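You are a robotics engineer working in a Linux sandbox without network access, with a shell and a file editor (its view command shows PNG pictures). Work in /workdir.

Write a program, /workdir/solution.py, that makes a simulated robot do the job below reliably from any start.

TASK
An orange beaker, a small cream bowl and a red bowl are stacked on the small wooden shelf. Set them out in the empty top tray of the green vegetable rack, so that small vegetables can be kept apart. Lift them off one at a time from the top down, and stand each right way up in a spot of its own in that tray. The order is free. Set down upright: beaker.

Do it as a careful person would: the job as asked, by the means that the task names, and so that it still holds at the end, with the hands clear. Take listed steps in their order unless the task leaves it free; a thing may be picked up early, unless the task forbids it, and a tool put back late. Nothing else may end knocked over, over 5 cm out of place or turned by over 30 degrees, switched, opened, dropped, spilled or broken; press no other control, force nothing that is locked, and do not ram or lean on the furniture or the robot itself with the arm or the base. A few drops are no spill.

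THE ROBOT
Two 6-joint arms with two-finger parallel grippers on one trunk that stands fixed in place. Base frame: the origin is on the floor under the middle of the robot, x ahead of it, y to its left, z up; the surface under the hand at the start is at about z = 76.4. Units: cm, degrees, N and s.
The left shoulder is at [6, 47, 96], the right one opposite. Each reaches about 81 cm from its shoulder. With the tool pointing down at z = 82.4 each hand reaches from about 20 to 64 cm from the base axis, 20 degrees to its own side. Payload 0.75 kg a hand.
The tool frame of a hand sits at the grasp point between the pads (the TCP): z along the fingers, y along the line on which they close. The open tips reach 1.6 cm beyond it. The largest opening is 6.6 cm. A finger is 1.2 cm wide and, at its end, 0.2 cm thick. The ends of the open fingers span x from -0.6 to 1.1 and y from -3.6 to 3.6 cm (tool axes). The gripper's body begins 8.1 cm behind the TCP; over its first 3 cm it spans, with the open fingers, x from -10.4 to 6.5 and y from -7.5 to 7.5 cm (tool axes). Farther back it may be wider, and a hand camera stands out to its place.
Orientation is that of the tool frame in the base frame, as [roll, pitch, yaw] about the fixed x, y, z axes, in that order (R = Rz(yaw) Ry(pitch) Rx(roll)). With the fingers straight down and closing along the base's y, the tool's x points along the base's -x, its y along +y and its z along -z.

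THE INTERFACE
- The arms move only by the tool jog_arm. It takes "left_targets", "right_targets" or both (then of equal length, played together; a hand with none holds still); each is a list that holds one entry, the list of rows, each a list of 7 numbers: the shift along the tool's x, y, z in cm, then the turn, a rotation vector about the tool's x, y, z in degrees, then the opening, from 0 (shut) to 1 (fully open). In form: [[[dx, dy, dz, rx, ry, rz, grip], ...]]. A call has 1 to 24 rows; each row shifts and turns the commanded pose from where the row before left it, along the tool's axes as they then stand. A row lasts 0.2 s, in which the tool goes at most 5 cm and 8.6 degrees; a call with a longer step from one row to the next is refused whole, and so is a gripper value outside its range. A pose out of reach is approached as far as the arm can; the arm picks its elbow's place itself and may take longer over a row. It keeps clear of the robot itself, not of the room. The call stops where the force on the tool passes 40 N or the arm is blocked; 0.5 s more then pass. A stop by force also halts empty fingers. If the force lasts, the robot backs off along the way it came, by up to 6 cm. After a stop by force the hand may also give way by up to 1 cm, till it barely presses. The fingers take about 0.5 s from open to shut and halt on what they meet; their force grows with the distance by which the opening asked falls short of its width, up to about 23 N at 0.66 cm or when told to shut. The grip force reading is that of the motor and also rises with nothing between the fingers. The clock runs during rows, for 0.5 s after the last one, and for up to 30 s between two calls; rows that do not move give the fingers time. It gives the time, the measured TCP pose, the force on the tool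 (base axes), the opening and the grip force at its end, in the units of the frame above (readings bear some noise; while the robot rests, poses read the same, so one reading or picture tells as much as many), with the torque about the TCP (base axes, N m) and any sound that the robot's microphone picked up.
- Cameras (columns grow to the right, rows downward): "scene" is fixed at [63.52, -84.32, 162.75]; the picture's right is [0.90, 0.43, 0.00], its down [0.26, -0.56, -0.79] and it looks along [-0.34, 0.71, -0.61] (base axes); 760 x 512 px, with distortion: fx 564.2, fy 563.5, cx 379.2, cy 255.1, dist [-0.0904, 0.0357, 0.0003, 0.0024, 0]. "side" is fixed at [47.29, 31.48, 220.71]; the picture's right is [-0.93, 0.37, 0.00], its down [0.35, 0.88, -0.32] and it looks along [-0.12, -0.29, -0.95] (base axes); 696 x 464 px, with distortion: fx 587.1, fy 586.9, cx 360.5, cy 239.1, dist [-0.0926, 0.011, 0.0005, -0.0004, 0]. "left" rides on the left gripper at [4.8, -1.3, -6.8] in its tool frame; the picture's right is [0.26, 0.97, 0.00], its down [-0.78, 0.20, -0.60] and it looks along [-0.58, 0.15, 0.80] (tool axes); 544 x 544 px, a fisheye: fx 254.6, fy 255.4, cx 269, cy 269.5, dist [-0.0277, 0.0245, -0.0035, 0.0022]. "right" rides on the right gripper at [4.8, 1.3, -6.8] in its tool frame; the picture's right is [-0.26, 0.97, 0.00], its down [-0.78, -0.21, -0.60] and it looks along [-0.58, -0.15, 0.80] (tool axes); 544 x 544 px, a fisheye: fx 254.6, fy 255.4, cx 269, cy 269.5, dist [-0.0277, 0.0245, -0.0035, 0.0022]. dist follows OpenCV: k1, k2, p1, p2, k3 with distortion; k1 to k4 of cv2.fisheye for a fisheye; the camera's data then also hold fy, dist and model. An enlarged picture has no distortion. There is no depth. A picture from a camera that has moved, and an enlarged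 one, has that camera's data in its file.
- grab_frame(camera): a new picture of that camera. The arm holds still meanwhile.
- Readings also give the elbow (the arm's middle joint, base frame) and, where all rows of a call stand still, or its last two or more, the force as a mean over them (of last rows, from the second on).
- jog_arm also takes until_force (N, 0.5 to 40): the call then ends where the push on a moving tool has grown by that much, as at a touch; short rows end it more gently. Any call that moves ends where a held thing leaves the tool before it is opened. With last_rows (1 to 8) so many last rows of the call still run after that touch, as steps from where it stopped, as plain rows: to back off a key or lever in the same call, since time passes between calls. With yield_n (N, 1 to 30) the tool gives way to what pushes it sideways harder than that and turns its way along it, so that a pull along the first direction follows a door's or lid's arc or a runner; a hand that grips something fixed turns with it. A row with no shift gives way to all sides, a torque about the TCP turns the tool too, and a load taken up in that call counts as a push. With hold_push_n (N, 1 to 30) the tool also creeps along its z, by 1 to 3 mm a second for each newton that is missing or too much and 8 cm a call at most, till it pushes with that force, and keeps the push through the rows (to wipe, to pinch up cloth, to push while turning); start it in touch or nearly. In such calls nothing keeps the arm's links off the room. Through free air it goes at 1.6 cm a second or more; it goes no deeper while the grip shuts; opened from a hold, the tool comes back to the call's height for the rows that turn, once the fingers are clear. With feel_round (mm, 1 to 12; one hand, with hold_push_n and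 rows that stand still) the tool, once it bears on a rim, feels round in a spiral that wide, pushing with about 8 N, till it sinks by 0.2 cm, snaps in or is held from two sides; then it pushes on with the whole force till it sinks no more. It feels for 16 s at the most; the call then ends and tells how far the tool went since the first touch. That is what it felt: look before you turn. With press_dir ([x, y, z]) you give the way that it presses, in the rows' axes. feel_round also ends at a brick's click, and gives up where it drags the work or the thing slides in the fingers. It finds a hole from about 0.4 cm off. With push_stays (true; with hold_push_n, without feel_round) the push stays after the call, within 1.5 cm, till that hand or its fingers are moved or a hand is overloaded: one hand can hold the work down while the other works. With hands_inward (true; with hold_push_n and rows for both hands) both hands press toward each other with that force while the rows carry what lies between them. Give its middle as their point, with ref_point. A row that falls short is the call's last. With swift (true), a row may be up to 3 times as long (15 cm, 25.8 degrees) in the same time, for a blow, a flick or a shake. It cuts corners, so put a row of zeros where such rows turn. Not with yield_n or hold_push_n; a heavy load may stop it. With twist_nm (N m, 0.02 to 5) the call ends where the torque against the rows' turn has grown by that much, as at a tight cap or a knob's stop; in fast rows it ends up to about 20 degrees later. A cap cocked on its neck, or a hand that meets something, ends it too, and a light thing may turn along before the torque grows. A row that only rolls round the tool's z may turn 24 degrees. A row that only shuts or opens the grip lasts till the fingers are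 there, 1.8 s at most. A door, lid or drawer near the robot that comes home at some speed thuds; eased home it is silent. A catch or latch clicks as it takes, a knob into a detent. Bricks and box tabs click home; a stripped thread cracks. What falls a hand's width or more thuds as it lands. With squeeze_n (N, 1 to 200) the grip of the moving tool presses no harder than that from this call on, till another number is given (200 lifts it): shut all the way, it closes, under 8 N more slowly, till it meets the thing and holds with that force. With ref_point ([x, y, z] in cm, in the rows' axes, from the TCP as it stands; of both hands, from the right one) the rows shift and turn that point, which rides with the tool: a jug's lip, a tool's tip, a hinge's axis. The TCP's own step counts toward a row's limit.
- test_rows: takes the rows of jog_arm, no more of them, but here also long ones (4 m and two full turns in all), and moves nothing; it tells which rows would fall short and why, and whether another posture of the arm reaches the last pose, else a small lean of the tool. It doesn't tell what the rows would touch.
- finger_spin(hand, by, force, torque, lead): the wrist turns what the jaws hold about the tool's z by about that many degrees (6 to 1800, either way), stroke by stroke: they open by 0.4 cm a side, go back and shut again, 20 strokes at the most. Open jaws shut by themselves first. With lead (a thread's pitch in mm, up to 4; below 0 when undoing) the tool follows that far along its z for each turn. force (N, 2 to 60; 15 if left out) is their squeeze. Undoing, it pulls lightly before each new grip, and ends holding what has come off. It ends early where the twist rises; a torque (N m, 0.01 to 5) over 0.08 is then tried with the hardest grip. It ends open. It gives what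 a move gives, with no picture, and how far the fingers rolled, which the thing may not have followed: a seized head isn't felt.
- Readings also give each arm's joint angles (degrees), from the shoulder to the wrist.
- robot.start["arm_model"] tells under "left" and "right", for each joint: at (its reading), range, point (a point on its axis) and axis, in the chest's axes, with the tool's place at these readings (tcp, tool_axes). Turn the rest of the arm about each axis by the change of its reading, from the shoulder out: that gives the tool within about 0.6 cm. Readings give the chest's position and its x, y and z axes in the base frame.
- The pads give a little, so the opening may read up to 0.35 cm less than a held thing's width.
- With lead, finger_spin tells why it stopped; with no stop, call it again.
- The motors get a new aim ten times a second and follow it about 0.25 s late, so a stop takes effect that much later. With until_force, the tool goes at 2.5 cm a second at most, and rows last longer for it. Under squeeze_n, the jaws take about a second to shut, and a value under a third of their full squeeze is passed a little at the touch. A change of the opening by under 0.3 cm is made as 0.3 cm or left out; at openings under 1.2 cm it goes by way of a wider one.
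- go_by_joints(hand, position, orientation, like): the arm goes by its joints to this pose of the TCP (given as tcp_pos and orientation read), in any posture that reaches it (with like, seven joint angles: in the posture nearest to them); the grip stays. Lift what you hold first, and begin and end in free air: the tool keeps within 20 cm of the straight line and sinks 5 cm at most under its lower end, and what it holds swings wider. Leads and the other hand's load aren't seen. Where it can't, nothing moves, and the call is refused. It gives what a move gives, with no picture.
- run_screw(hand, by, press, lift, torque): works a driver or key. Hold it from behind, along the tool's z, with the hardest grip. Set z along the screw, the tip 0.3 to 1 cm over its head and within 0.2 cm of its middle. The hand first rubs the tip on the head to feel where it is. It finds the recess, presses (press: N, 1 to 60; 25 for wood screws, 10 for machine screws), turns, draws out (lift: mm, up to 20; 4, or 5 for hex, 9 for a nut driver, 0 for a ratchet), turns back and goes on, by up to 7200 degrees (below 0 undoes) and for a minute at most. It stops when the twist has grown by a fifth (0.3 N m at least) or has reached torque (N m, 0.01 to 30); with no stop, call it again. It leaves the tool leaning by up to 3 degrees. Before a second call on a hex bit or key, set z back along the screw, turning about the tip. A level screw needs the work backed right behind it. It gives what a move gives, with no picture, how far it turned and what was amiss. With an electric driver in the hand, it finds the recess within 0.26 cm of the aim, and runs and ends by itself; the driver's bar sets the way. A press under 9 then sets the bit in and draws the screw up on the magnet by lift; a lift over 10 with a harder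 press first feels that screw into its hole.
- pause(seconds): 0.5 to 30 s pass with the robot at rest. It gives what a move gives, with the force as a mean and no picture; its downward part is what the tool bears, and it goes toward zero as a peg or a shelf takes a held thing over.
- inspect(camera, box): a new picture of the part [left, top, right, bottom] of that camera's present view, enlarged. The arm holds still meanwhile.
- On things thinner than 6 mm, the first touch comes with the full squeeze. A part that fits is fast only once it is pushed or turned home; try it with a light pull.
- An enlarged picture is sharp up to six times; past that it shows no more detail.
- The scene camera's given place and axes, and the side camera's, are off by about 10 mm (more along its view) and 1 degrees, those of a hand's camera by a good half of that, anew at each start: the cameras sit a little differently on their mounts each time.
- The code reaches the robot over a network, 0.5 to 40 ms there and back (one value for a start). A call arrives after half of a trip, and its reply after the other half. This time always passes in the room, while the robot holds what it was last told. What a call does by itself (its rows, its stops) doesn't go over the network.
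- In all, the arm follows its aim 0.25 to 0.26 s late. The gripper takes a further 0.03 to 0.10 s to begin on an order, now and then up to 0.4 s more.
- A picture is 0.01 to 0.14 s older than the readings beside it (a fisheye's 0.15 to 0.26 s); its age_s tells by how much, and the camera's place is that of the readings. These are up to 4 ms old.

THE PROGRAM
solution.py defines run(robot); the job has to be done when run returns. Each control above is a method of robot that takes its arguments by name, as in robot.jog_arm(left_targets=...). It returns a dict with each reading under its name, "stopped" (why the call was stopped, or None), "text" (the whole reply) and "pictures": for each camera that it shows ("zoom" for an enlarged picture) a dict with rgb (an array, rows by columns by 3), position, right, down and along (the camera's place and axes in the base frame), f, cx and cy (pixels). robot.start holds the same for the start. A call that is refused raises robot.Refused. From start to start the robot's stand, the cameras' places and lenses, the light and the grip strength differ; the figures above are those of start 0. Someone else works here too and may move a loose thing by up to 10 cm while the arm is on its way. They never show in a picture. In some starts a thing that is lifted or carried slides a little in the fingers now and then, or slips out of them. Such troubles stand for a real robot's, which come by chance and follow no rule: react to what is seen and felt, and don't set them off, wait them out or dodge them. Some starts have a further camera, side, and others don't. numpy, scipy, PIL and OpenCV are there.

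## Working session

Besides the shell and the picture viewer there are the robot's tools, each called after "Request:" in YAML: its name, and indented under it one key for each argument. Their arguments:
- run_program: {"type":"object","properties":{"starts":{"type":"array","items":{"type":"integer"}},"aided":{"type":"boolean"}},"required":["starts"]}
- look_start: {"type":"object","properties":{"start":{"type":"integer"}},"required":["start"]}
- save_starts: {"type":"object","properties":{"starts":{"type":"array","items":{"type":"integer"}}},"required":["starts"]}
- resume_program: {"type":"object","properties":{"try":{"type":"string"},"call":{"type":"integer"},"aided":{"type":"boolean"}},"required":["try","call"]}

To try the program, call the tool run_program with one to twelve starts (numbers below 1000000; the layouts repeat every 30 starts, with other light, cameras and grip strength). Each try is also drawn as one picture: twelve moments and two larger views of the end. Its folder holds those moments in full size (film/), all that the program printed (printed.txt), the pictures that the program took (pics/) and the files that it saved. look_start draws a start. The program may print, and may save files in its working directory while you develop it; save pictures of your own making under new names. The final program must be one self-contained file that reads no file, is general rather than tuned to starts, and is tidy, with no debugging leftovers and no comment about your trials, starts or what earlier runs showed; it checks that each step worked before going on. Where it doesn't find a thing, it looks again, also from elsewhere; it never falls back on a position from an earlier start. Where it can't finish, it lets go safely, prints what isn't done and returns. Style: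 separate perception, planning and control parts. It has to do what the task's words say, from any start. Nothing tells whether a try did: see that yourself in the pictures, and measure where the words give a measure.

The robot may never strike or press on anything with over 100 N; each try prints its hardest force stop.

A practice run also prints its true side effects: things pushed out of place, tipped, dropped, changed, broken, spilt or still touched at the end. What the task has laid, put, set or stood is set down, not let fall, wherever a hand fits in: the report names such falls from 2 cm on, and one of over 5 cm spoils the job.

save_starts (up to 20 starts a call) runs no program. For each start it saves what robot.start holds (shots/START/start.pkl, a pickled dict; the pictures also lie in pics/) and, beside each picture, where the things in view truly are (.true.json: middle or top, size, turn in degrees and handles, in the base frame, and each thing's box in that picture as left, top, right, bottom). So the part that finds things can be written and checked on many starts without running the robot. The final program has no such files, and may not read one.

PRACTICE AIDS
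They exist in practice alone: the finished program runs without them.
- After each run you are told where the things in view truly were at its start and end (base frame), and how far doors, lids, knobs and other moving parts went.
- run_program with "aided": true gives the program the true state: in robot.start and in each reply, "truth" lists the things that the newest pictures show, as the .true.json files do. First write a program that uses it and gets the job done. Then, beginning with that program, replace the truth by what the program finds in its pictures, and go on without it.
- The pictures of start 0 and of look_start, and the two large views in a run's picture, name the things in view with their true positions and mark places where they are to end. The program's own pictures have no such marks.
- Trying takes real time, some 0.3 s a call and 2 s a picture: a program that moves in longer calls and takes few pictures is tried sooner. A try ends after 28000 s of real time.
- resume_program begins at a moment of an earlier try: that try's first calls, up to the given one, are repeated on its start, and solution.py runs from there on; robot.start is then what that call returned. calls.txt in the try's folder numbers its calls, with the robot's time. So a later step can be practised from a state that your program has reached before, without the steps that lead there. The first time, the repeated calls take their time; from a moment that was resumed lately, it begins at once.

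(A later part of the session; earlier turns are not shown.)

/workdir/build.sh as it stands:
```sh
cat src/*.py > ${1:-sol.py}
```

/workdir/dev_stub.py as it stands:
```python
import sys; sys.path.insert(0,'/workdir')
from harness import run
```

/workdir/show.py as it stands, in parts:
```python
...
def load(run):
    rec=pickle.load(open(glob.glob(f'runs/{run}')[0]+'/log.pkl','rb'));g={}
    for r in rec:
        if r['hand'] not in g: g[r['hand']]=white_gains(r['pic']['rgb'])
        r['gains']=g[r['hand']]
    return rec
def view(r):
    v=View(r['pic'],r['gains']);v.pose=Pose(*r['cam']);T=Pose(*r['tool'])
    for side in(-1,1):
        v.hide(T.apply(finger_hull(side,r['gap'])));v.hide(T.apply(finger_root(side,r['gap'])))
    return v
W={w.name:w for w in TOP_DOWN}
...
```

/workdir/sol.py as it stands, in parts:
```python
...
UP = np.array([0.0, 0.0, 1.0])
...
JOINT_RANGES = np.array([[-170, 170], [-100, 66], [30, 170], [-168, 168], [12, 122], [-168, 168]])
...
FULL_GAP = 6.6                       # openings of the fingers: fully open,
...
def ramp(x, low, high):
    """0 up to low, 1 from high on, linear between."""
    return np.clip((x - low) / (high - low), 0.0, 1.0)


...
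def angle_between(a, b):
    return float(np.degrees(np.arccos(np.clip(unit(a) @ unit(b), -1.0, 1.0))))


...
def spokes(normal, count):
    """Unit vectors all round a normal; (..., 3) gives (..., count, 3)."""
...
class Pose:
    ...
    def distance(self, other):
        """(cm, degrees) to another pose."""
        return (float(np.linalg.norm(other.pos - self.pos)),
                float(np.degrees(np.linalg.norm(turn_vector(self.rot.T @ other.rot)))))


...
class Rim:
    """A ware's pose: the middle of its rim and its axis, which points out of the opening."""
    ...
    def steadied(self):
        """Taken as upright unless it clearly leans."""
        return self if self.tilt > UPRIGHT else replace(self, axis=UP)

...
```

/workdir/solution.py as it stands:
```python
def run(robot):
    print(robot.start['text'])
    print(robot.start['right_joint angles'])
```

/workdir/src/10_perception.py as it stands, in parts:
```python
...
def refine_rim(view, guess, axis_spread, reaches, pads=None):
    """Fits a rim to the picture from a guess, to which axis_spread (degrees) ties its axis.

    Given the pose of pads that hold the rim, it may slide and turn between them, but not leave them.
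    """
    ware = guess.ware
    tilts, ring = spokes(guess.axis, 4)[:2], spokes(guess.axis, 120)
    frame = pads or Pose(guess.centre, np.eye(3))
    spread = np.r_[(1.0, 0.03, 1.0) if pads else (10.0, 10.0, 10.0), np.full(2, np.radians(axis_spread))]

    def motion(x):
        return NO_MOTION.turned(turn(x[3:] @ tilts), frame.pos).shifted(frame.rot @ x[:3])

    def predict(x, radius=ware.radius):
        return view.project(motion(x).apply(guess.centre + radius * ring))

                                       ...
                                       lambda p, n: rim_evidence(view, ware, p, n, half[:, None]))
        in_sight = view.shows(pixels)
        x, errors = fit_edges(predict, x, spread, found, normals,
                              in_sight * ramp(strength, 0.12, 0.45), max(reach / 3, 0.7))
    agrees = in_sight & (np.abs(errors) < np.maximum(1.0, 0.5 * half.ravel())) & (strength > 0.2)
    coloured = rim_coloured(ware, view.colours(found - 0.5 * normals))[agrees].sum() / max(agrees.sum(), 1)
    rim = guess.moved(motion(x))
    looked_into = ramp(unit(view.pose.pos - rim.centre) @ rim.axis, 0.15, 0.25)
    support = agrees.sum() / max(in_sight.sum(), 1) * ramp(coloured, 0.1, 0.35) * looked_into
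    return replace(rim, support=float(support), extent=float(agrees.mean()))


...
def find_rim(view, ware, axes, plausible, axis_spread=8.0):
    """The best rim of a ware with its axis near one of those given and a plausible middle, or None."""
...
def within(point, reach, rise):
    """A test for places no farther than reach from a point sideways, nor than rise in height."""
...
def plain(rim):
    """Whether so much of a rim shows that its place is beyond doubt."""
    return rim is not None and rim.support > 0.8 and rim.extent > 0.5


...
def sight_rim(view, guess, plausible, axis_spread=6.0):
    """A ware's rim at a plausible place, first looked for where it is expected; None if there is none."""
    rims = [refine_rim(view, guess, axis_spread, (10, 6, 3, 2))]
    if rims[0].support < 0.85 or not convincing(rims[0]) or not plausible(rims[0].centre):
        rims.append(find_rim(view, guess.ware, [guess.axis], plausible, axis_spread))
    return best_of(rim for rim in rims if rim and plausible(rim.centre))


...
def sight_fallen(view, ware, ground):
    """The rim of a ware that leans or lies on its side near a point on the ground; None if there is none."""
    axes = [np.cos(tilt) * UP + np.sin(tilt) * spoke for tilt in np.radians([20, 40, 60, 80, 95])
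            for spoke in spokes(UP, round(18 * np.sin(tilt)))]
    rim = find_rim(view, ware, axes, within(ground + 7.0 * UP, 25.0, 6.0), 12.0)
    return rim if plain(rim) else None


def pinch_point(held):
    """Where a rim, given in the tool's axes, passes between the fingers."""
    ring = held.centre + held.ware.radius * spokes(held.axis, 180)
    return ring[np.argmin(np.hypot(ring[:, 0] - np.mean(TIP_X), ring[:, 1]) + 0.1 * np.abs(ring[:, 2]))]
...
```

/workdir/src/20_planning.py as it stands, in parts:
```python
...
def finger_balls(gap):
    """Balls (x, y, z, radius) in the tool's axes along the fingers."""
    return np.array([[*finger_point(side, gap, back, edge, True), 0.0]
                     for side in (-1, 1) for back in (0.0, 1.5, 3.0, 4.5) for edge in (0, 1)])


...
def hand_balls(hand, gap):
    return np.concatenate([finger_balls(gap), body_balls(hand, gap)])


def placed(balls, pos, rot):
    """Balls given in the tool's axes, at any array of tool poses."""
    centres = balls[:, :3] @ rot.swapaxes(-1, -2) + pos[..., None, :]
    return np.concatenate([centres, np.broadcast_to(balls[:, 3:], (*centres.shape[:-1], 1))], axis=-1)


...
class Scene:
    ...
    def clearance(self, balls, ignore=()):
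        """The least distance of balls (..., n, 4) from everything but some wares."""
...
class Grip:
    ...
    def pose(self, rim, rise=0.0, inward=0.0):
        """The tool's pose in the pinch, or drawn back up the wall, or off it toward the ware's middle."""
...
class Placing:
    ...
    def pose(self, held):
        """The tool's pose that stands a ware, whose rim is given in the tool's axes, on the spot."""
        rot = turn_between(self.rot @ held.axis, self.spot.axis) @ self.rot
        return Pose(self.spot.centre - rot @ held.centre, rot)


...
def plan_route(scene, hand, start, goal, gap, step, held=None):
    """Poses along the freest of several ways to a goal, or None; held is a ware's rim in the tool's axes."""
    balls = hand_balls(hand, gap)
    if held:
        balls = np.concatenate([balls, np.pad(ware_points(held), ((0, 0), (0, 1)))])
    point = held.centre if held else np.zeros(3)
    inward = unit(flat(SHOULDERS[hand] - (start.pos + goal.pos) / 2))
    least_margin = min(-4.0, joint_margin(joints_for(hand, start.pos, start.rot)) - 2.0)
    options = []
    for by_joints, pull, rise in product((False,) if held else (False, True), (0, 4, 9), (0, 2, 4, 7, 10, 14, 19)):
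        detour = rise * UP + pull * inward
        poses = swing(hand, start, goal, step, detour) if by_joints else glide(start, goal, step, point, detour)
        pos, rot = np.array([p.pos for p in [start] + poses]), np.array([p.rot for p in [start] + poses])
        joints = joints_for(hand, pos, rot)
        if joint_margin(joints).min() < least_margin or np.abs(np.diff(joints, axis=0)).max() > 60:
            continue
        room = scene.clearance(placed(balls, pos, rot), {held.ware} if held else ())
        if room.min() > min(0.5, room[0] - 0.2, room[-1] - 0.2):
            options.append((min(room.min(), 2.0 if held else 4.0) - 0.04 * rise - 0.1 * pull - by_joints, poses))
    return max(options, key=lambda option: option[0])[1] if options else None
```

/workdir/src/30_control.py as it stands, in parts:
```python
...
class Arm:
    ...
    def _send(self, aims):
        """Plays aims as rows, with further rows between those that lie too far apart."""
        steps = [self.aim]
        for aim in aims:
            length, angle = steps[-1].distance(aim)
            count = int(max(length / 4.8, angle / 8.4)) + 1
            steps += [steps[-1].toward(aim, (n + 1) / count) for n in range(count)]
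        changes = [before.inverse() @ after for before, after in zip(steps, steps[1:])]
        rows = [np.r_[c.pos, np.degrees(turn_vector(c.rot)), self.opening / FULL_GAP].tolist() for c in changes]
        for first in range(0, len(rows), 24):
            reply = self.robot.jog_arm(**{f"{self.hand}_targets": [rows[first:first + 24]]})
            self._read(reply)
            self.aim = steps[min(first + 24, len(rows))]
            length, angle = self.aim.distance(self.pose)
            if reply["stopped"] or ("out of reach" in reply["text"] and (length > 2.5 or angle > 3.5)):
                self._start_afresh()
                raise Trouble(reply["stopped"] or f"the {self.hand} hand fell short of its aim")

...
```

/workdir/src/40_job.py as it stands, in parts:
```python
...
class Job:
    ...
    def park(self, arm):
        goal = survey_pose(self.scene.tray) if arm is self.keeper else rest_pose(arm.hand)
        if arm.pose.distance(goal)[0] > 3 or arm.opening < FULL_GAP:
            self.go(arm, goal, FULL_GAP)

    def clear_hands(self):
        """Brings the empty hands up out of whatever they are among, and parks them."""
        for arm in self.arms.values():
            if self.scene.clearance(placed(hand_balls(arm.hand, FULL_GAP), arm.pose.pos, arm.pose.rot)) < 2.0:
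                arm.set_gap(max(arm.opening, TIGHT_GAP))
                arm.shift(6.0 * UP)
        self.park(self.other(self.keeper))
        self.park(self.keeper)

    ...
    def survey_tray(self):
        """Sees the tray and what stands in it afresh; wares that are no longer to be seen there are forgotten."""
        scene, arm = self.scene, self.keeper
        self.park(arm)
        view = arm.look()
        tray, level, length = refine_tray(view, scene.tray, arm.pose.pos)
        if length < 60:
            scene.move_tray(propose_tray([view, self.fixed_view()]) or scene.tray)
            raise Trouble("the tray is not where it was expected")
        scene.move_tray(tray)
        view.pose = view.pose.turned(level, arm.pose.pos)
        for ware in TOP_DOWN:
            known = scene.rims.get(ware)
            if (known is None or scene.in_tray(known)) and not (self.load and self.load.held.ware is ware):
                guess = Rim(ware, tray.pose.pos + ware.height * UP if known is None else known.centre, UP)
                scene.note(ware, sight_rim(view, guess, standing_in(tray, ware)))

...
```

```bash
cd /workdir && cp -r src src_bak5 && python3 - <<'E'
import re
def sub(f,a,b):
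    s=open(f).read();assert s.count(a)==1,(f,a,s.count(a));open(f,'w').write(s.replace(a,b))
P='src/10_perception.py'
sub(P,'''    Given the pose of pads that hold the rim, it may slide and turn between them, but not leave them.
    """
    ware = guess.ware
    tilts''','''    Given the pose of pads that hold the rim, it may slide and turn between them, but not leave them.
    A circle looks the same in two poses, so a fit whose axis strays far from the guess gets no support.
    """
    ware = guess.ware
    tilts''')
sub(P,'''    support = agrees.sum() / max(in_sight.sum(), 1) * ramp(coloured, 0.1, 0.35) * looked_into
''','''    strayed = ramp(angle_between(rim.axis, guess.axis), 22.0, 28.0)
    support = agrees.sum() / max(in_sight.sum(), 1) * ramp(coloured, 0.1, 0.35) * looked_into * (1 - strayed)
''')
C='src/30_control.py'
sub(C,'''            length, angle = self.aim.distance(self.pose)
            if reply["stopped"] or ("out of reach" in reply["text"] and (length > 2.5 or angle > 3.5)):
''','''            usual_lag = (2.5, 3.5) if "out of reach" in reply["text"] else (4.5, 6.0)
            if reply["stopped"] or np.greater(self.aim.distance(self.pose), usual_lag).any():
''')
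J='src/40_job.py'
sub(J,'''        if arm.pose.distance(goal)[0] > 3 or arm.opening < FULL_GAP:
''','''        length, angle = arm.pose.distance(goal)
        if length > 3 or angle > 8 or arm.opening < FULL_GAP:
''')
sub(J,'''            if self.scene.clearance(placed(hand_balls(arm.hand, FULL_GAP), arm.pose.pos, arm.pose.rot)) < 2.0:
''','''            if self.scene.clearance(placed(finger_balls(FULL_GAP), arm.pose.pos, arm.pose.rot)) < 2.5:
''')
sub(J,'''                guess = Rim(ware, tray.pose.pos + ware.height * UP if known is None else known.centre, UP)
''','''                guess = known.steadied() if known else Rim(ware, tray.pose.pos + ware.height * UP, UP)
''')
L='src/20_planning.py'
sub(L,'''            options.append((min(room.min(), 2.0 if held else 4.0) - 0.04 * rise - 0.1 * pull - by_joints, poses))
''','''            stretch = 1 - ramp(joints[:, 2].min(), JOINT_RANGES[2, 0], JOINT_RANGES[2, 0] + 20)
            effort = 0.04 * rise + 0.1 * pull + by_joints + stretch
            options.append((min(room.min(), 2.0 if held else 4.0) - effort, poses))
''')
E
sh build.sh; cat > t33.py <<'E'
from show import *
rec=load('026_start62')
for r in rec:
    if r['n'] in (51,54):
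        v=view(r)
        for name,f,g in r['rims']:
            guess=Rim(W[name],*g)
            print(r['n'],'guess',guess.centre,guess.tilt)
            x=refine_rim(v,guess,6.0,(10,6,3,2));print('first',x.centre,x.tilt,x.support,x.extent)
            x=sight_rim(v,guess,within(guess.centre,14,3));print('sight',x and (x.centre,x.tilt,x.support,x.extent))
E
python3 t33.py
```

```text
51 guess [35.71618906 -8.16081777 86.21019059] 1.217031008528754
first [35.79802611 -7.98015594 86.52843384] 57.28332476015486 0.0 0.8166666666666667
sight (array([35.93909809, -7.40497749, 86.89809174]), 2.3185939720506, 1.0, 0.775)
54 guess [35.79618102 -7.98153224 86.53060081] 57.35000291315462
first [35.53891656 -9.50477117 87.22740709] 50.3792534570764 0.08304605771046966 0.06666666666666667
sight None
```

```bash
cd /workdir && python3 - <<'E'
def sub(f,a,b):
    s=open(f).read();assert s.count(a)==1,(f,a,s.count(a));open(f,'w').write(s.replace(a,b))
P='src/10_perception.py'
sub(P,'''    """The rim of a ware that leans or lies on its side near a point on the ground; None if there is none."""
    axes = [np.cos(tilt) * UP + np.sin(tilt) * spoke for tilt in np.radians([20, 40, 60, 80, 95])
            for spoke in spokes(UP, round(18 * np.sin(tilt)))]
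    rim = find_rim(view, ware, axes, within(ground + 7.0 * UP, 25.0, 6.0), 12.0)
    return rim if plain(rim) else None
''','''    """The rim of a ware that leans or lies on its side near a point on the ground; None if there is none."""
    def merit(rim):
        return rim.support * rim.extent - 0.05 * abs(rim.bottom - ground[2])

    rims = []
    for tilt in np.radians([20, 40, 60, 80, 95]):
        axes = np.cos(tilt) * UP + np.sin(tilt) * spokes(UP, round(18 * np.sin(tilt)))
        rims.append(find_rim(view, ware, axes, within(ground + 7.0 * UP, 25.0, 6.0), 12.0))
    return max(filter(plain, rims), key=merit, default=None)
''')
E
sh build.sh; grep -A1 FALLEN runs/02*/log.txt | grep RIM | cut -c1-200; cat > t34.py <<'E'
from show import *
import time
np.set_printoptions(precision=2,suppress=True)
for f in sorted(glob.glob('runs/02[2-6]*/log.pkl')):
    run=f.split('/')[1]
    for r in load(run):
        for name,fit,g in r['rims']:
            if g is None:
                v=view(r);t=time.process_time()
                z=76.4 if r['tool'][0][1]<2 else 86.5
                x=sight_fallen(v,W[name],np.array([*r['tool'][0][:2],z]))
                print(run,r['n'],name,'was',fit and (fit[0],round(angle_between(fit[1],UP))),'now',x and (x.centre,round(x.tilt),round(x.bottom,1)),round(time.process_time()-t,1))
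E
python3 t34.py
```

```text
runs/024_start59/log.txt-   RIM beaker NONE [42.3, -10.7, 79.7]
runs/024_start59/log.txt-   RIM beaker NONE [42.3, -10.7, 79.7]
runs/024_start59/log.txt-   RIM beaker NONE [42.3, -10.7, 79.7]
runs/024_start59/log.txt-   RIM beaker NONE [42.3, -10.7, 79.7]
runs/024_start59/log.txt-   RIM beaker [ 41.13 -16.26  78.8 ] tilt 83.4 sup 0.92 ext 0.92 pinch [ 0.5  -5.66 15.98] [ 0.23 -0.59 -0.77] true [ 42.3 -10.7  79.7] tilt 85
024_start59 68 beaker was None now None 4.6
024_start59 71 beaker was None now None 6.8
024_start59 74 beaker was None now None 11.9
024_start59 76 beaker was None now None 9.2
024_start59 78 beaker was (array([ 41.13, -16.26,  78.8 ]), 83) now (array([ 41.13, -16.26,  78.79]), 83, 74.8) 5.4
```

```bash
cd /workdir && cp dev_stub.py solution.py && cat rel.py | head -40
```

```text
# per release: true state before and after opening
import glob,re,sys,numpy as np
REST={'beaker':81.4,'cream':79.2,'red':79.45}
for f in sorted(glob.glob('runs/'+sys.argv[1]+'/log.txt')):
    L=[re.sub(r' +',' ',l).replace('[ ','[') for l in open(f) if not l.startswith('        err')]
    out=[]
    for i,l in enumerate(L):
        m=re.search(r'(\w+) rows 3 p .* gap 2\.[12]',l)
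        if m and 'RIM' in L[i-1] and i>3 and ' rows 1 ' in L[i-3]:
            t=re.search(r'true \[(.*?)\] tilt (\d+)',L[i-1]);w=L[i-1].split()[1]
            F=float(re.search(r' F \[(.*?)\]',L[i-4]).group(1).split()[2])
            out.append('%s-%s %+.1f/%s F%.0f'%(m.group(1)[0],w[:3],float(t.group(1).split()[2])-REST[w],t.group(2),F) if t else '?')
    print(f.split('/')[1],' | '.join(out))
```

Request:
run_program:
  starts: [64,65,66,67,68,69,70,71]
  aided: true

```text
start 64: the program ran to its end; ended at 246 s after 219 calls; force stops 0; side effects: none; picture: runs/030_start64/film.png
truly, at the start (base frame, cm): beaker middle [39.0, 23.0, 92.9], turned -90.0 degrees; top vegetable tray top [42.0, -21.0, 76.4], turned -90.0 degrees; enamel bowl middle [39.0, 23.0, 90.0], turned -90.0 degrees; enamel bowl middle [39.0, 23.0, 89.5], turned -90.0 degrees; kitchen light switch middle [57.8, 20.0, 130.0], turned to 50.0 degrees (shut 0.0, open 50.0); meter key enter middle [53.6, 32.5, 125.4], slid to -0.0 (shut 0.0, open 0.3); meter key nine middle [53.6, 32.5, 129.1], slid to -0.0 (shut 0.0, open 0.3); orange lantern button middle [37.6, 46.0, 104.9], slid to -0.0 (shut 0.0, open 0.3); green lantern button middle [50.1, 30.5, 89.5], slid to -0.0 (shut 0.0, open 0.3); meter key zero middle [53.6, 36.0, 125.4], slid to -0.0 (shut 0.0, open 0.3); rechargeable lantern middle [54.5, 30.5, 96.4], turned -90.0 degrees; rechargeable lantern middle [42.0, 46.0, 111.8], turned -90.0 degrees; meter key six middle [53.6, 32.5, 132.8], slid to -0.0 (shut 0.0, open 0.3); meter key eight middle [53.6, 36.0, 129.1], slid to -0.0 (shut 0.0, open 0.3); meter key clear middle [53.6, 39.5, 125.4], slid to -0.0 (shut 0.0, open 0.3); meter key three middle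 [53.6, 32.5, 136.5], slid to -0.0 (shut 0.0, open 0.3)
truly, at the end (base frame, cm): beaker middle [42.4, -40.4, 81.4], turned -179.0 degrees; top vegetable tray top [42.0, -21.0, 76.4], turned -90.0 degrees; enamel bowl middle [42.2, -27.2, 79.2], turned -104.0 degrees; enamel bowl middle [43.4, -7.2, 79.4], turned -131.0 degrees; orange lantern button middle [37.6, 46.0, 104.9], slid to -0.0 (shut 0.0, open 0.3); rechargeable lantern middle [42.0, 46.0, 111.8], turned -90.0 degrees; meter key enter middle [53.6, 32.5, 125.4], slid to -0.0 (shut 0.0, open 0.3); meter key zero middle [53.6, 36.0, 125.4], slid to -0.0 (shut 0.0, open 0.3); meter key nine middle [53.6, 32.5, 129.1], slid to -0.0 (shut 0.0, open 0.3); meter key clear middle [53.6, 39.5, 125.4], slid to -0.0 (shut 0.0, open 0.3); meter key eight middle [53.6, 36.0, 129.1], slid to -0.0 (shut 0.0, open 0.3); meter key six middle [53.6, 32.5, 132.8], slid to -0.0 (shut 0.0, open 0.3); meter key seven middle [53.6, 39.5, 129.1], slid to -0.0 (shut 0.0, open 0.3); meter key five middle [53.6, 36.0, 132.8], slid to -0.0 (shut 0.0, open 0.3); meter key four middle [53.6, 39.5, 132.8], slid to -0.0 (shut 0.0, open 0.3); meter key three middle [53.6, 32.5, 136.5], slid to -0.0 (shut 0.0, open 0.3)
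truly, parts that move: kitchen light switch turns from 0 (shut) to 50 (open) degrees: 50 at the start, 50 to 50 on the way, 50 at the end; meter key enter slides from 0 (shut) to 3 (open) mm: -0 at the start, -0 to -0 on the way, -0 at the end; meter key nine slides from 0 (shut) to 3 (open) mm: -0 at the start, -0 to -0 on the way, -0 at the end; orange lantern button slides from 0 (shut) to 3 (open) mm: -0 at the start, -0 to -0 on the way, -0 at the end; green lantern button slides from 0 (shut) to 3 (open) mm: -0 at the start, -0 to -0 on the way, -0 at the end; meter key zero slides from 0 (shut) to 3 (open) mm: -0 at the start, -0 to -0 on the way, -0 at the end; meter key six slides from 0 (shut) to 3 (open) mm: -0 at the start, -0 to -0 on the way, -0 at the end; meter key eight slides from 0 (shut) to 3 (open) mm: -0 at the start, -0 to -0 on the way, -0 at the end
Moved: the beaker is no longer where its grip was planned
Done.

start 65: the program ran to its end; ended at 230 s after 212 calls; force stops 0; side effects: none; picture: runs/030_start65/film.png
truly, at the start (base frame, cm): beaker middle [39.0, 18.0, 92.9], turned -90.0 degrees; top vegetable tray top [42.0, -26.0, 76.4], turned -90.0 degrees; enamel bowl middle [39.0, 18.0, 90.0], turned -90.0 degrees; enamel bowl middle [39.0, 18.0, 89.5], turned -90.0 degrees; orange lantern button middle [37.6, 41.0, 104.9], slid to -0.0 (shut 0.0, open 0.3); meter key enter middle [53.6, 27.5, 125.4], slid to -0.0 (shut 0.0, open 0.3); rechargeable lantern middle [42.0, 41.0, 111.8], turned -90.0 degrees; meter key nine middle [53.6, 27.5, 129.1], slid to -0.0 (shut 0.0, open 0.3); kitchen light switch middle [57.8, 15.0, 130.0], turned to 50.0 degrees (shut 0.0, open 50.0); meter key zero middle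 [53.6, 31.0, 125.4], slid to -0.0 (shut 0.0, open 0.3); green lantern button middle [50.1, 25.5, 89.5], slid to -0.0 (shut 0.0, open 0.3); rechargeable lantern middle [54.5, 25.5, 96.4], turned -90.0 degrees; meter key eight middle [53.6, 31.0, 129.1], slid to -0.0 (shut 0.0, open 0.3); meter key six middle [53.6, 27.5, 132.8], slid to -0.0 (shut 0.0, open 0.3); meter key clear middle [53.6, 34.5, 125.4], slid to -0.0 (shut 0.0, open 0.3); meter key five middle [53.6, 31.0, 132.8], slid to -0.0 (shut 0.0, open 0.3)
truly, at the end (base frame, cm): beaker middle [41.9, -45.9, 81.4], turned -164.0 degrees; top vegetable tray top [42.0, -26.0, 76.4], turned -90.0 degrees; enamel bowl middle [41.9, -30.4, 79.2], turned -163.0 degrees; enamel bowl middle [43.8, -12.4, 79.4], turned 167.0 degrees; orange lantern button middle [37.6, 41.0, 104.9], slid to -0.0 (shut 0.0, open 0.3); rechargeable lantern middle [42.0, 41.0, 111.8], turned -90.0 degrees; meter key enter middle [53.6, 27.5, 125.4], slid to -0.0 (shut 0.0, open 0.3); meter key zero middle [53.6, 31.0, 125.4], slid to -0.0 (shut 0.0, open 0.3); meter key clear middle [53.6, 34.5, 125.4], slid to -0.0 (shut 0.0, open 0.3); meter key nine middle [53.6, 27.5, 129.1], slid to -0.0 (shut 0.0, open 0.3); meter key eight middle [53.6, 31.0, 129.1], slid to -0.0 (shut 0.0, open 0.3); meter key seven middle [53.6, 34.5, 129.1], slid to -0.0 (shut 0.0, open 0.3); meter key six middle [53.6, 27.5, 132.8], slid to -0.0 (shut 0.0, open 0.3); meter key five middle [53.6, 31.0, 132.8], slid to -0.0 (shut 0.0, open 0.3); battery charge switch middle [31.8, 56.0, 93.0], turned to -0.0 degrees (shut 0.0, open 50.0); meter key four middle [53.6, 34.5, 132.8], slid to -0.0 (shut 0.0, open 0.3)
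truly, parts that move: orange lantern button slides from 0 (shut) to 3 (open) mm: -0 at the start, -0 to -0 on the way, -0 at the end; meter key enter slides from 0 (shut) to 3 (open) mm: -0 at the start, -0 to -0 on the way, -0 at the end; meter key nine slides from 0 (shut) to 3 (open) mm: -0 at the start, -0 to -0 on the way, -0 at the end; kitchen light switch turns from 0 (shut) to 50 (open) degrees: 50 at the start, 50 to 50 on the way, 50 at the end; meter key zero slides from 0 (shut) to 3 (open) mm: -0 at the start, -0 to -0 on the way, -0 at the end; green lantern button slides from 0 (shut) to 3 (open) mm: -0 at the start, -0 to -0 on the way, -0 at the end; meter key eight slides from 0 (shut) to 3 (open) mm: -0 at the start, -0 to -0 on the way, -0 at the end; meter key six slides from 0 (shut) to 3 (open) mm: -0 at the start, -0 to -0 on the way, -0 at the end
Moved: the beaker is no longer where its grip was planned
Done.

start 66: the program ran to its end; ended at 186 s after 161 calls; force stops 0; side effects: none; picture: runs/030_start66/film.png
truly, at the start (base frame, cm): beaker middle [39.0, 13.0, 92.9], turned -90.0 degrees; top vegetable tray top [42.0, -31.0, 76.4], turned -90.0 degrees; enamel bowl middle [39.0, 13.0, 90.0], turned -90.0 degrees; enamel bowl middle [39.0, 13.0, 89.5], turned -90.0 degrees; rechargeable lantern middle [42.0, 36.0, 111.8], turned -90.0 degrees; battery charge switch middle [31.8, 51.0, 93.0], turned to -0.0 degrees (shut 0.0, open 50.0); backup power switch middle [31.8, 57.0, 93.0], turned to -0.0 degrees (shut 0.0, open 50.0); meter key seven middle [53.6, 29.5, 129.1], slid to -0.0 (shut 0.0, open 0.3); laundry breaker middle [51.2, 52.2, 139.5], turned to 50.0 degrees (shut 0.0, open 50.0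); meter key zero middle [53.6, 26.0, 125.4], slid to -0.0 (shut 0.0, open 0.3); lights breaker middle [51.2, 57.5, 139.5], turned to 50.0 degrees (shut 0.0, open 50.0); meter key four middle [53.6, 29.5, 132.8], slid to -0.0 (shut 0.0, open 0.3); meter key eight middle [53.6, 26.0, 129.1], slid to -0.0 (shut 0.0, open 0.3); geyser thermostat middle [53.9, 70.0, 108.5], turned to 70.0 degrees (shut 0.0, open 140.0); meter key enter middle [53.6, 22.5, 125.4], slid to -0.0 (shut 0.0, open 0.3); meter key five middle [53.6, 26.0, 132.8], slid to -0.0 (shut 0.0, open 0.3)
truly, at the end (base frame, cm): beaker middle [42.4, -51.2, 81.4], turned -172.0 degrees; top vegetable tray top [42.0, -31.0, 76.4], turned -90.0 degrees; enamel bowl middle [41.8, -35.2, 79.2], turned 175.0 degrees; enamel bowl middle [42.1, -15.8, 79.4], turned -112.0 degrees; rechargeable lantern middle [42.0, 36.0, 111.8], turned -90.0 degrees; meter key zero middle [53.6, 26.0, 125.4], slid to -0.0 (shut 0.0, open 0.3); meter key enter middle [53.6, 22.5, 125.4], slid to -0.0 (shut 0.0, open 0.3); meter key eight middle [53.6, 26.0, 129.1], slid to -0.0 (shut 0.0, open 0.3); meter key seven middle [53.6, 29.5, 129.1], slid to -0.0 (shut 0.0, open 0.3); meter key nine middle [53.6, 22.5, 129.1], slid to -0.0 (shut 0.0, open 0.3); meter key five middle [53.6, 26.0, 132.8], slid to -0.0 (shut 0.0, open 0.3); meter key four middle [53.6, 29.5, 132.8], slid to -0.0 (shut 0.0, open 0.3); meter key six middle [53.6, 22.5, 132.8], slid to -0.0 (shut 0.0, open 0.3); meter key two middle [53.6, 26.0, 136.5], slid to -0.0 (shut 0.0, open 0.3); meter key one middle [53.6, 29.5, 136.5], slid to -0.0 (shut 0.0, open 0.3); meter key three middle [53.6, 22.5, 136.5], slid to -0.0 (shut 0.0, open 0.3)
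truly, parts that move: battery charge switch turns from 0 (shut) to 50 (open) degrees: -0 at the start, -0 to -0 on the way, -0 at the end; backup power switch turns from 0 (shut) to 50 (open) degrees: -0 at the start, -0 to -0 on the way, -0 at the end; meter key seven slides from 0 (shut) to 3 (open) mm: -0 at the start, -0 to -0 on the way, -0 at the end; laundry breaker turns from 0 (shut) to 50 (open) degrees: 50 at the start, 50 to 50 on the way, 50 at the end; meter key zero slides from 0 (shut) to 3 (open) mm: -0 at the start, -0 to -0 on the way, -0 at the end; lights breaker turns from 0 (shut) to 50 (open) degrees: 50 at the start, 50 to 50 on the way, 50 at the end; meter key four slides from 0 (shut) to 3 (open) mm: -0 at the start, -0 to -0 on the way, -0 at the end; meter key eight slides from 0 (shut) to 3 (open) mm: -0 at the start, -0 to -0 on the way, -0 at the end
Done.

start 67: the program ran to its end; ended at 232 s after 206 calls; force stops 0; side effects: none; picture: runs/030_start67/film.png
truly, at the start (base frame, cm): beaker middle [39.0, 23.0, 92.9], turned -90.0 degrees; top vegetable tray top [42.0, -21.0, 76.4], turned -90.0 degrees; enamel bowl middle [39.0, 23.0, 90.0], turned -90.0 degrees; enamel bowl middle [39.0, 23.0, 89.5], turned -90.0 degrees; kitchen light switch middle [57.8, 20.0, 130.0], turned to 50.0 degrees (shut 0.0, open 50.0); meter key enter middle [53.6, 32.5, 125.4], slid to -0.0 (shut 0.0, open 0.3); meter key nine middle [53.6, 32.5, 129.1], slid to -0.0 (shut 0.0, open 0.3); orange lantern button middle [37.6, 46.0, 104.9], slid to -0.0 (shut 0.0, open 0.3); green lantern button middle [50.1, 30.5, 89.5], slid to -0.0 (shut 0.0, open 0.3); meter key zero middle [53.6, 36.0, 125.4], slid to -0.0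 (shut 0.0, open 0.3); rechargeable lantern middle [42.0, 46.0, 111.8], turned -90.0 degrees; rechargeable lantern middle [54.5, 30.5, 96.4], turned -90.0 degrees; meter key six middle [53.6, 32.5, 132.8], slid to -0.0 (shut 0.0, open 0.3); meter key eight middle [53.6, 36.0, 129.1], slid to -0.0 (shut 0.0, open 0.3); meter key clear middle [53.6, 39.5, 125.4], slid to -0.0 (shut 0.0, open 0.3); meter key three middle [53.6, 32.5, 136.5], slid to -0.0 (shut 0.0, open 0.3)
truly, at the end (base frame, cm): beaker middle [41.8, -40.6, 81.4], turned -164.0 degrees; top vegetable tray top [42.0, -21.0, 76.4], turned -90.0 degrees; enamel bowl middle [40.7, -24.6, 79.2], turned -100.0 degrees; enamel bowl middle [43.7, -7.6, 79.4], turned -129.0 degrees; orange lantern button middle [37.6, 46.0, 104.9], slid to -0.0 (shut 0.0, open 0.3); rechargeable lantern middle [42.0, 46.0, 111.8], turned -90.0 degrees; meter key enter middle [53.6, 32.5, 125.4], slid to -0.0 (shut 0.0, open 0.3); meter key zero middle [53.6, 36.0, 125.4], slid to -0.0 (shut 0.0, open 0.3); meter key nine middle [53.6, 32.5, 129.1], slid to -0.0 (shut 0.0, open 0.3); meter key clear middle [53.6, 39.5, 125.4], slid to -0.0 (shut 0.0, open 0.3); meter key eight middle [53.6, 36.0, 129.1], slid to -0.0 (shut 0.0, open 0.3); meter key six middle [53.6, 32.5, 132.8], slid to -0.0 (shut 0.0, open 0.3); meter key seven middle [53.6, 39.5, 129.1], slid to -0.0 (shut 0.0, open 0.3); meter key five middle [53.6, 36.0, 132.8], slid to -0.0 (shut 0.0, open 0.3); green lantern button middle [50.1, 30.5, 89.5], slid to -0.0 (shut 0.0, open 0.3); meter key four middle [53.6, 39.5, 132.8], slid to -0.0 (shut 0.0, open 0.3)
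truly, parts that move: kitchen light switch turns from 0 (shut) to 50 (open) degrees: 50 at the start, 50 to 50 on the way, 50 at the end; meter key enter slides from 0 (shut) to 3 (open) mm: -0 at the start, -0 to -0 on the way, -0 at the end; meter key nine slides from 0 (shut) to 3 (open) mm: -0 at the start, -0 to -0 on the way, -0 at the end; orange lantern button slides from 0 (shut) to 3 (open) mm: -0 at the start, -0 to -0 on the way, -0 at the end; green lantern button slides from 0 (shut) to 3 (open) mm: -0 at the start, -0 to -0 on the way, -0 at the end; meter key zero slides from 0 (shut) to 3 (open) mm: -0 at the start, -0 to -0 on the way, -0 at the end; meter key six slides from 0 (shut) to 3 (open) mm: -0 at the start, -0 to -0 on the way, -0 at the end; meter key eight slides from 0 (shut) to 3 (open) mm: -0 at the start, -0 to -0 on the way, -0 at the end
Moved: the beaker is no longer where its grip was planned
Done.

start 68: the program ran to its end; ended at 234 s after 206 calls; force stops 0; side effects: none; picture: runs/030_start68/film.png
truly, at the start (base frame, cm): beaker middle [39.0, 18.0, 92.9], turned -90.0 degrees; top vegetable tray top [42.0, -26.0, 76.4], turned -90.0 degrees; enamel bowl middle [39.0, 18.0, 90.0], turned -90.0 degrees; enamel bowl middle [39.0, 18.0, 89.5], turned -90.0 degrees; orange lantern button middle [37.6, 41.0, 104.9], slid to -0.0 (shut 0.0, open 0.3); meter key enter middle [53.6, 27.5, 125.4], slid to -0.0 (shut 0.0, open 0.3); rechargeable lantern middle [42.0, 41.0, 111.8], turned -90.0 degrees; kitchen light switch middle [57.8, 15.0, 130.0], turned to 50.0 degrees (shut 0.0, open 50.0); meter key zero middle [53.6, 31.0, 125.4], slid to -0.0 (shut 0.0, open 0.3); green lantern button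 middle [50.1, 25.5, 89.5], slid to -0.0 (shut 0.0, open 0.3); rechargeable lantern middle [54.5, 25.5, 96.4], turned -90.0 degrees; meter key six middle [53.6, 27.5, 132.8], slid to -0.0 (shut 0.0, open 0.3); meter key clear middle [53.6, 34.5, 125.4], slid to -0.0 (shut 0.0, open 0.3); meter key three middle [53.6, 27.5, 136.5], slid to -0.0 (shut 0.0, open 0.3); galley light switch middle [57.8, 15.0, 142.0], turned to 50.0 degrees (shut 0.0, open 50.0)
truly, at the end (base frame, cm): beaker middle [42.4, -45.7, 81.4], turned -167.0 degrees; top vegetable tray top [42.0, -26.0, 76.4], turned -90.0 degrees; enamel bowl middle [42.2, -30.6, 79.2], turned 172.0 degrees; enamel bowl middle [45.1, -12.6, 79.4], turned -179.0 degrees; orange lantern button middle [37.6, 41.0, 104.9], slid to -0.0 (shut 0.0, open 0.3); rechargeable lantern middle [42.0, 41.0, 111.8], turned -90.0 degrees; meter key six middle [53.6, 27.5, 132.8], slid to -0.0 (shut 0.0, open 0.3); meter key three middle [53.6, 27.5, 136.5], slid to -0.0 (shut 0.0, open 0.3); green lantern button middle [50.1, 25.5, 89.5], slid to -0.0 (shut 0.0, open 0.3); rechargeable lantern middle [54.5, 25.5, 96.4], turned -90.0 degrees; kitchen light switch middle [57.8, 15.0, 130.0], turned to 50.0 degrees (shut 0.0, open 50.0)
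truly, parts that move: orange lantern button slides from 0 (shut) to 3 (open) mm: -0 at the start, -0 to -0 on the way, -0 at the end; meter key enter slides from 0 (shut) to 3 (open) mm: -0 at the start, -0 to -0 on the way, -0 at the end; kitchen light switch turns from 0 (shut) to 50 (open) degrees: 50 at the start, 50 to 50 on the way, 50 at the end; meter key zero slides from 0 (shut) to 3 (open) mm: -0 at the start, -0 to -0 on the way, -0 at the end; green lantern button slides from 0 (shut) to 3 (open) mm: -0 at the start, -0 to -0 on the way, -0 at the end; meter key six slides from 0 (shut) to 3 (open) mm: -0 at the start, -0 to -0 on the way, -0 at the end; meter key clear slides from 0 (shut) to 3 (open) mm: -0 at the start, -0 to -0 on the way, -0 at the end; meter key three slides from 0 (shut) to 3 (open) mm: -0 at the start, -0 to -0 on the way, -0 at the end
Moved: the beaker is no longer where its grip was planned
Done.

start 69: the program ran to its end; ended at 182 s after 152 calls; force stops 1, the hardest at 40 N; side effects: none; picture: runs/030_start69/film.png
truly, at the start (base frame, cm): beaker middle [39.0, 13.0, 92.9], turned -90.0 degrees; top vegetable tray top [42.0, -31.0, 76.4], turned -90.0 degrees; enamel bowl middle [39.0, 13.0, 90.0], turned -90.0 degrees; enamel bowl middle [39.0, 13.0, 89.5], turned -90.0 degrees; orange lantern button middle [37.6, 36.0, 104.9], slid to -0.0 (shut 0.0, open 0.3); rechargeable lantern middle [42.0, 36.0, 111.8], turned -90.0 degrees; meter key enter middle [53.6, 22.5, 125.4], slid to -0.0 (shut 0.0, open 0.3); meter key nine middle [53.6, 22.5, 129.1], slid to -0.0 (shut 0.0, open 0.3); meter key zero middle [53.6, 26.0, 125.4], slid to -0.0 (shut 0.0, open 0.3); kitchen light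 switch middle [57.8, 10.0, 130.0], turned to 50.0 degrees (shut 0.0, open 50.0); green lantern button middle [50.1, 20.5, 89.5], slid to -0.0 (shut 0.0, open 0.3); rechargeable lantern middle [54.5, 20.5, 96.4], turned -90.0 degrees; meter key eight middle [53.6, 26.0, 129.1], slid to -0.0 (shut 0.0, open 0.3); meter key six middle [53.6, 22.5, 132.8], slid to -0.0 (shut 0.0, open 0.3); meter key five middle [53.6, 26.0, 132.8], slid to -0.0 (shut 0.0, open 0.3); meter key three middle [53.6, 22.5, 136.5], slid to -0.0 (shut 0.0, open 0.3)
truly, at the end (base frame, cm): beaker middle [42.7, -51.1, 81.4], turned -177.0 degrees; top vegetable tray top [42.0, -31.0, 76.4], turned -90.0 degrees; enamel bowl middle [43.8, -35.1, 79.2], turned 150.0 degrees; enamel bowl middle [42.1, -15.9, 79.4], turned -128.0 degrees; orange lantern button middle [37.6, 36.0, 104.9], slid to -0.0 (shut 0.0, open 0.3); rechargeable lantern middle [42.0, 36.0, 111.8], turned -90.0 degrees; meter key zero middle [53.6, 26.0, 125.4], slid to -0.0 (shut 0.0, open 0.3); meter key enter middle [53.6, 22.5, 125.4], slid to -0.0 (shut 0.0, open 0.3); meter key eight middle [53.6, 26.0, 129.1], slid to -0.0 (shut 0.0, open 0.3); meter key nine middle [53.6, 22.5, 129.1], slid to -0.0 (shut 0.0, open 0.3); meter key five middle [53.6, 26.0, 132.8], slid to -0.0 (shut 0.0, open 0.3); meter key six middle [53.6, 22.5, 132.8], slid to -0.0 (shut 0.0, open 0.3); meter key two middle [53.6, 26.0, 136.5], slid to -0.0 (shut 0.0, open 0.3); meter key one middle [53.6, 29.5, 136.5], slid to -0.0 (shut 0.0, open 0.3); meter key three middle [53.6, 22.5, 136.5], slid to -0.0 (shut 0.0, open 0.3); green lantern button middle [50.1, 20.5, 89.5], slid to -0.0 (shut 0.0, open 0.3)
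truly, parts that move: orange lantern button slides from 0 (shut) to 3 (open) mm: -0 at the start, -0 to -0 on the way, -0 at the end; meter key enter slides from 0 (shut) to 3 (open) mm: -0 at the start, -0 to -0 on the way, -0 at the end; meter key nine slides from 0 (shut) to 3 (open) mm: -0 at the start, -0 to -0 on the way, -0 at the end; meter key zero slides from 0 (shut) to 3 (open) mm: -0 at the start, -0 to -0 on the way, -0 at the end; kitchen light switch turns from 0 (shut) to 50 (open) degrees: 50 at the start, 50 to 50 on the way, 50 at the end; green lantern button slides from 0 (shut) to 3 (open) mm: -0 at the start, -0 to -0 on the way, -0 at the end; meter key eight slides from 0 (shut) to 3 (open) mm: -0 at the start, -0 to -0 on the way, -0 at the end; meter key six slides from 0 (shut) to 3 (open) mm: -0 at the start, -0 to -0 on the way, -0 at the end
Trouble: stopped in row 3 (left hand): the force on the tool passed its limit at 40 N (the readings are from after the stop); the commanded pose is now the measured one
Done.

start 70: the program ran to its end; ended at 215 s after 203 calls; force stops 0; side effects: none; picture: runs/030_start70/film.png
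truly, at the start (base frame, cm): beaker middle [39.0, 23.0, 92.9], turned -90.0 degrees; top vegetable tray top [42.0, -21.0, 76.4], turned -90.0 degrees; enamel bowl middle [39.0, 23.0, 90.0], turned -90.0 degrees; enamel bowl middle [39.0, 23.0, 89.5], turned -90.0 degrees; kitchen light switch middle [57.8, 20.0, 130.0], turned to 50.0 degrees (shut 0.0, open 50.0); meter key enter middle [53.6, 32.5, 125.4], slid to -0.0 (shut 0.0, open 0.3); orange lantern button middle [37.6, 46.0, 104.9], slid to -0.0 (shut 0.0, open 0.3); meter key nine middle [53.6, 32.5, 129.1], slid to -0.0 (shut 0.0, open 0.3); rechargeable lantern middle [42.0, 46.0, 111.8], turned -90.0 degrees; green lantern button middle [50.1, 30.5, 89.5], slid to -0.0 (shut 0.0, open 0.3); meter key zero middle [53.6, 36.0, 125.4], slid to -0.0 (shut 0.0, open 0.3); rechargeable lantern middle [54.5, 30.5, 96.4], turned -90.0 degrees; meter key six middle [53.6, 32.5, 132.8], slid to -0.0 (shut 0.0, open 0.3); meter key eight middle [53.6, 36.0, 129.1], slid to -0.0 (shut 0.0, open 0.3); meter key clear middle [53.6, 39.5, 125.4], slid to -0.0 (shut 0.0, open 0.3); meter key three middle [53.6, 32.5, 136.5], slid to -0.0 (shut 0.0, open 0.3)
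truly, at the end (base frame, cm): beaker middle [42.7, -40.6, 81.4], turned -135.0 degrees; top vegetable tray top [42.0, -21.0, 76.4], turned -90.0 degrees; enamel bowl middle [42.7, -24.6, 79.2], turned -127.0 degrees; enamel bowl middle [43.6, -6.9, 79.4], turned -131.0 degrees; orange lantern button middle [37.6, 46.0, 104.9], slid to -0.0 (shut 0.0, open 0.3); rechargeable lantern middle [42.0, 46.0, 111.8], turned -90.0 degrees; meter key enter middle [53.6, 32.5, 125.4], slid to -0.0 (shut 0.0, open 0.3); meter key zero middle [53.6, 36.0, 125.4], slid to -0.0 (shut 0.0, open 0.3); meter key nine middle [53.6, 32.5, 129.1], slid to -0.0 (shut 0.0, open 0.3); meter key clear middle [53.6, 39.5, 125.4], slid to -0.0 (shut 0.0, open 0.3); meter key eight middle [53.6, 36.0, 129.1], slid to -0.0 (shut 0.0, open 0.3); meter key six middle [53.6, 32.5, 132.8], slid to -0.0 (shut 0.0, open 0.3); meter key seven middle [53.6, 39.5, 129.1], slid to -0.0 (shut 0.0, open 0.3); meter key five middle [53.6, 36.0, 132.8], slid to -0.0 (shut 0.0, open 0.3); meter key four middle [53.6, 39.5, 132.8], slid to -0.0 (shut 0.0, open 0.3); meter key three middle [53.6, 32.5, 136.5], slid to -0.0 (shut 0.0, open 0.3)
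truly, parts that move: kitchen light switch turns from 0 (shut) to 50 (open) degrees: 50 at the start, 50 to 50 on the way, 50 at the end; meter key enter slides from 0 (shut) to 3 (open) mm: -0 at the start, -0 to -0 on the way, -0 at the end; orange lantern button slides from 0 (shut) to 3 (open) mm: -0 at the start, -0 to -0 on the way, -0 at the end; meter key nine slides from 0 (shut) to 3 (open) mm: -0 at the start, -0 to -0 on the way, -0 at the end; green lantern button slides from 0 (shut) to 3 (open) mm: -0 at the start, -0 to -0 on the way, -0 at the end; meter key zero slides from 0 (shut) to 3 (open) mm: -0 at the start, -0 to -0 on the way, -0 at the end; meter key six slides from 0 (shut) to 3 (open) mm: -0 at the start, -0 to -0 on the way, -0 at the end; meter key eight slides from 0 (shut) to 3 (open) mm: -0 at the start, -0 to -0 on the way, -0 at the end
Done.

start 71: the program ran to its end; ended at 231 s after 207 calls; force stops 0; side effects: none; picture: runs/030_start71/film.png
truly, at the start (base frame, cm): beaker middle [39.0, 18.0, 92.9], turned -90.0 degrees; top vegetable tray top [42.0, -26.0, 76.4], turned -90.0 degrees; enamel bowl middle [39.0, 18.0, 90.0], turned -90.0 degrees; enamel bowl middle [39.0, 18.0, 89.5], turned -90.0 degrees; meter key enter middle [53.6, 27.5, 125.4], slid to -0.0 (shut 0.0, open 0.3); rechargeable lantern middle [42.0, 41.0, 111.8], turned -90.0 degrees; kitchen light switch middle [57.8, 15.0, 130.0], turned to 50.0 degrees (shut 0.0, open 50.0); meter key nine middle [53.6, 27.5, 129.1], slid to -0.0 (shut 0.0, open 0.3); meter key zero middle [53.6, 31.0, 125.4], slid to -0.0 (shut 0.0, open 0.3); green lantern button middle [50.1, 25.5, 89.5], slid to -0.0 (shut 0.0, open 0.3);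 meter key six middle [53.6, 27.5, 132.8], slid to -0.0 (shut 0.0, open 0.3); rechargeable lantern middle [54.5, 25.5, 96.4], turned -90.0 degrees; meter key eight middle [53.6, 31.0, 129.1], slid to -0.0 (shut 0.0, open 0.3); meter key clear middle [53.6, 34.5, 125.4], slid to -0.0 (shut 0.0, open 0.3); meter key five middle [53.6, 31.0, 132.8], slid to -0.0 (shut 0.0, open 0.3); meter key three middle [53.6, 27.5, 136.5], slid to -0.0 (shut 0.0, open 0.3)
truly, at the end (base frame, cm): beaker middle [42.8, -45.8, 81.4], turned -138.0 degrees; top vegetable tray top [42.0, -26.0, 76.4], turned -90.0 degrees; enamel bowl middle [42.2, -30.8, 79.2], turned -137.0 degrees; enamel bowl middle [43.4, -14.4, 79.4], turned 168.0 degrees; rechargeable lantern middle [42.0, 41.0, 111.8], turned -90.0 degrees; meter key enter middle [53.6, 27.5, 125.4], slid to -0.0 (shut 0.0, open 0.3); meter key zero middle [53.6, 31.0, 125.4], slid to -0.0 (shut 0.0, open 0.3); meter key nine middle [53.6, 27.5, 129.1], slid to -0.0 (shut 0.0, open 0.3); meter key clear middle [53.6, 34.5, 125.4], slid to -0.0 (shut 0.0, open 0.3); meter key eight middle [53.6, 31.0, 129.1], slid to -0.0 (shut 0.0, open 0.3); meter key seven middle [53.6, 34.5, 129.1], slid to -0.0 (shut 0.0, open 0.3); meter key six middle [53.6, 27.5, 132.8], slid to -0.0 (shut 0.0, open 0.3); meter key five middle [53.6, 31.0, 132.8], slid to -0.0 (shut 0.0, open 0.3); meter key four middle [53.6, 34.5, 132.8], slid to -0.0 (shut 0.0, open 0.3); battery charge switch middle [31.8, 56.0, 93.0], turned to -0.0 degrees (shut 0.0, open 50.0); meter key three middle [53.6, 27.5, 136.5], slid to -0.0 (shut 0.0, open 0.3)
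truly, parts that move: meter key enter slides from 0 (shut) to 3 (open) mm: -0 at the start, -0 to -0 on the way, -0 at the end; kitchen light switch turns from 0 (shut) to 50 (open) degrees: 50 at the start, 50 to 50 on the way, 50 at the end; meter key nine slides from 0 (shut) to 3 (open) mm: -0 at the start, -0 to -0 on the way, -0 at the end; meter key zero slides from 0 (shut) to 3 (open) mm: -0 at the start, -0 to -0 on the way, -0 at the end; green lantern button slides from 0 (shut) to 3 (open) mm: -0 at the start, -0 to -0 on the way, -0 at the end; meter key six slides from 0 (shut) to 3 (open) mm: -0 at the start, -0 to -0 on the way, -0 at the end; meter key eight slides from 0 (shut) to 3 (open) mm: -0 at the start, -0 to -0 on the way, -0 at the end; meter key clear slides from 0 (shut) to 3 (open) mm: -0 at the start, -0 to -0 on the way, -0 at the end
Done.
```

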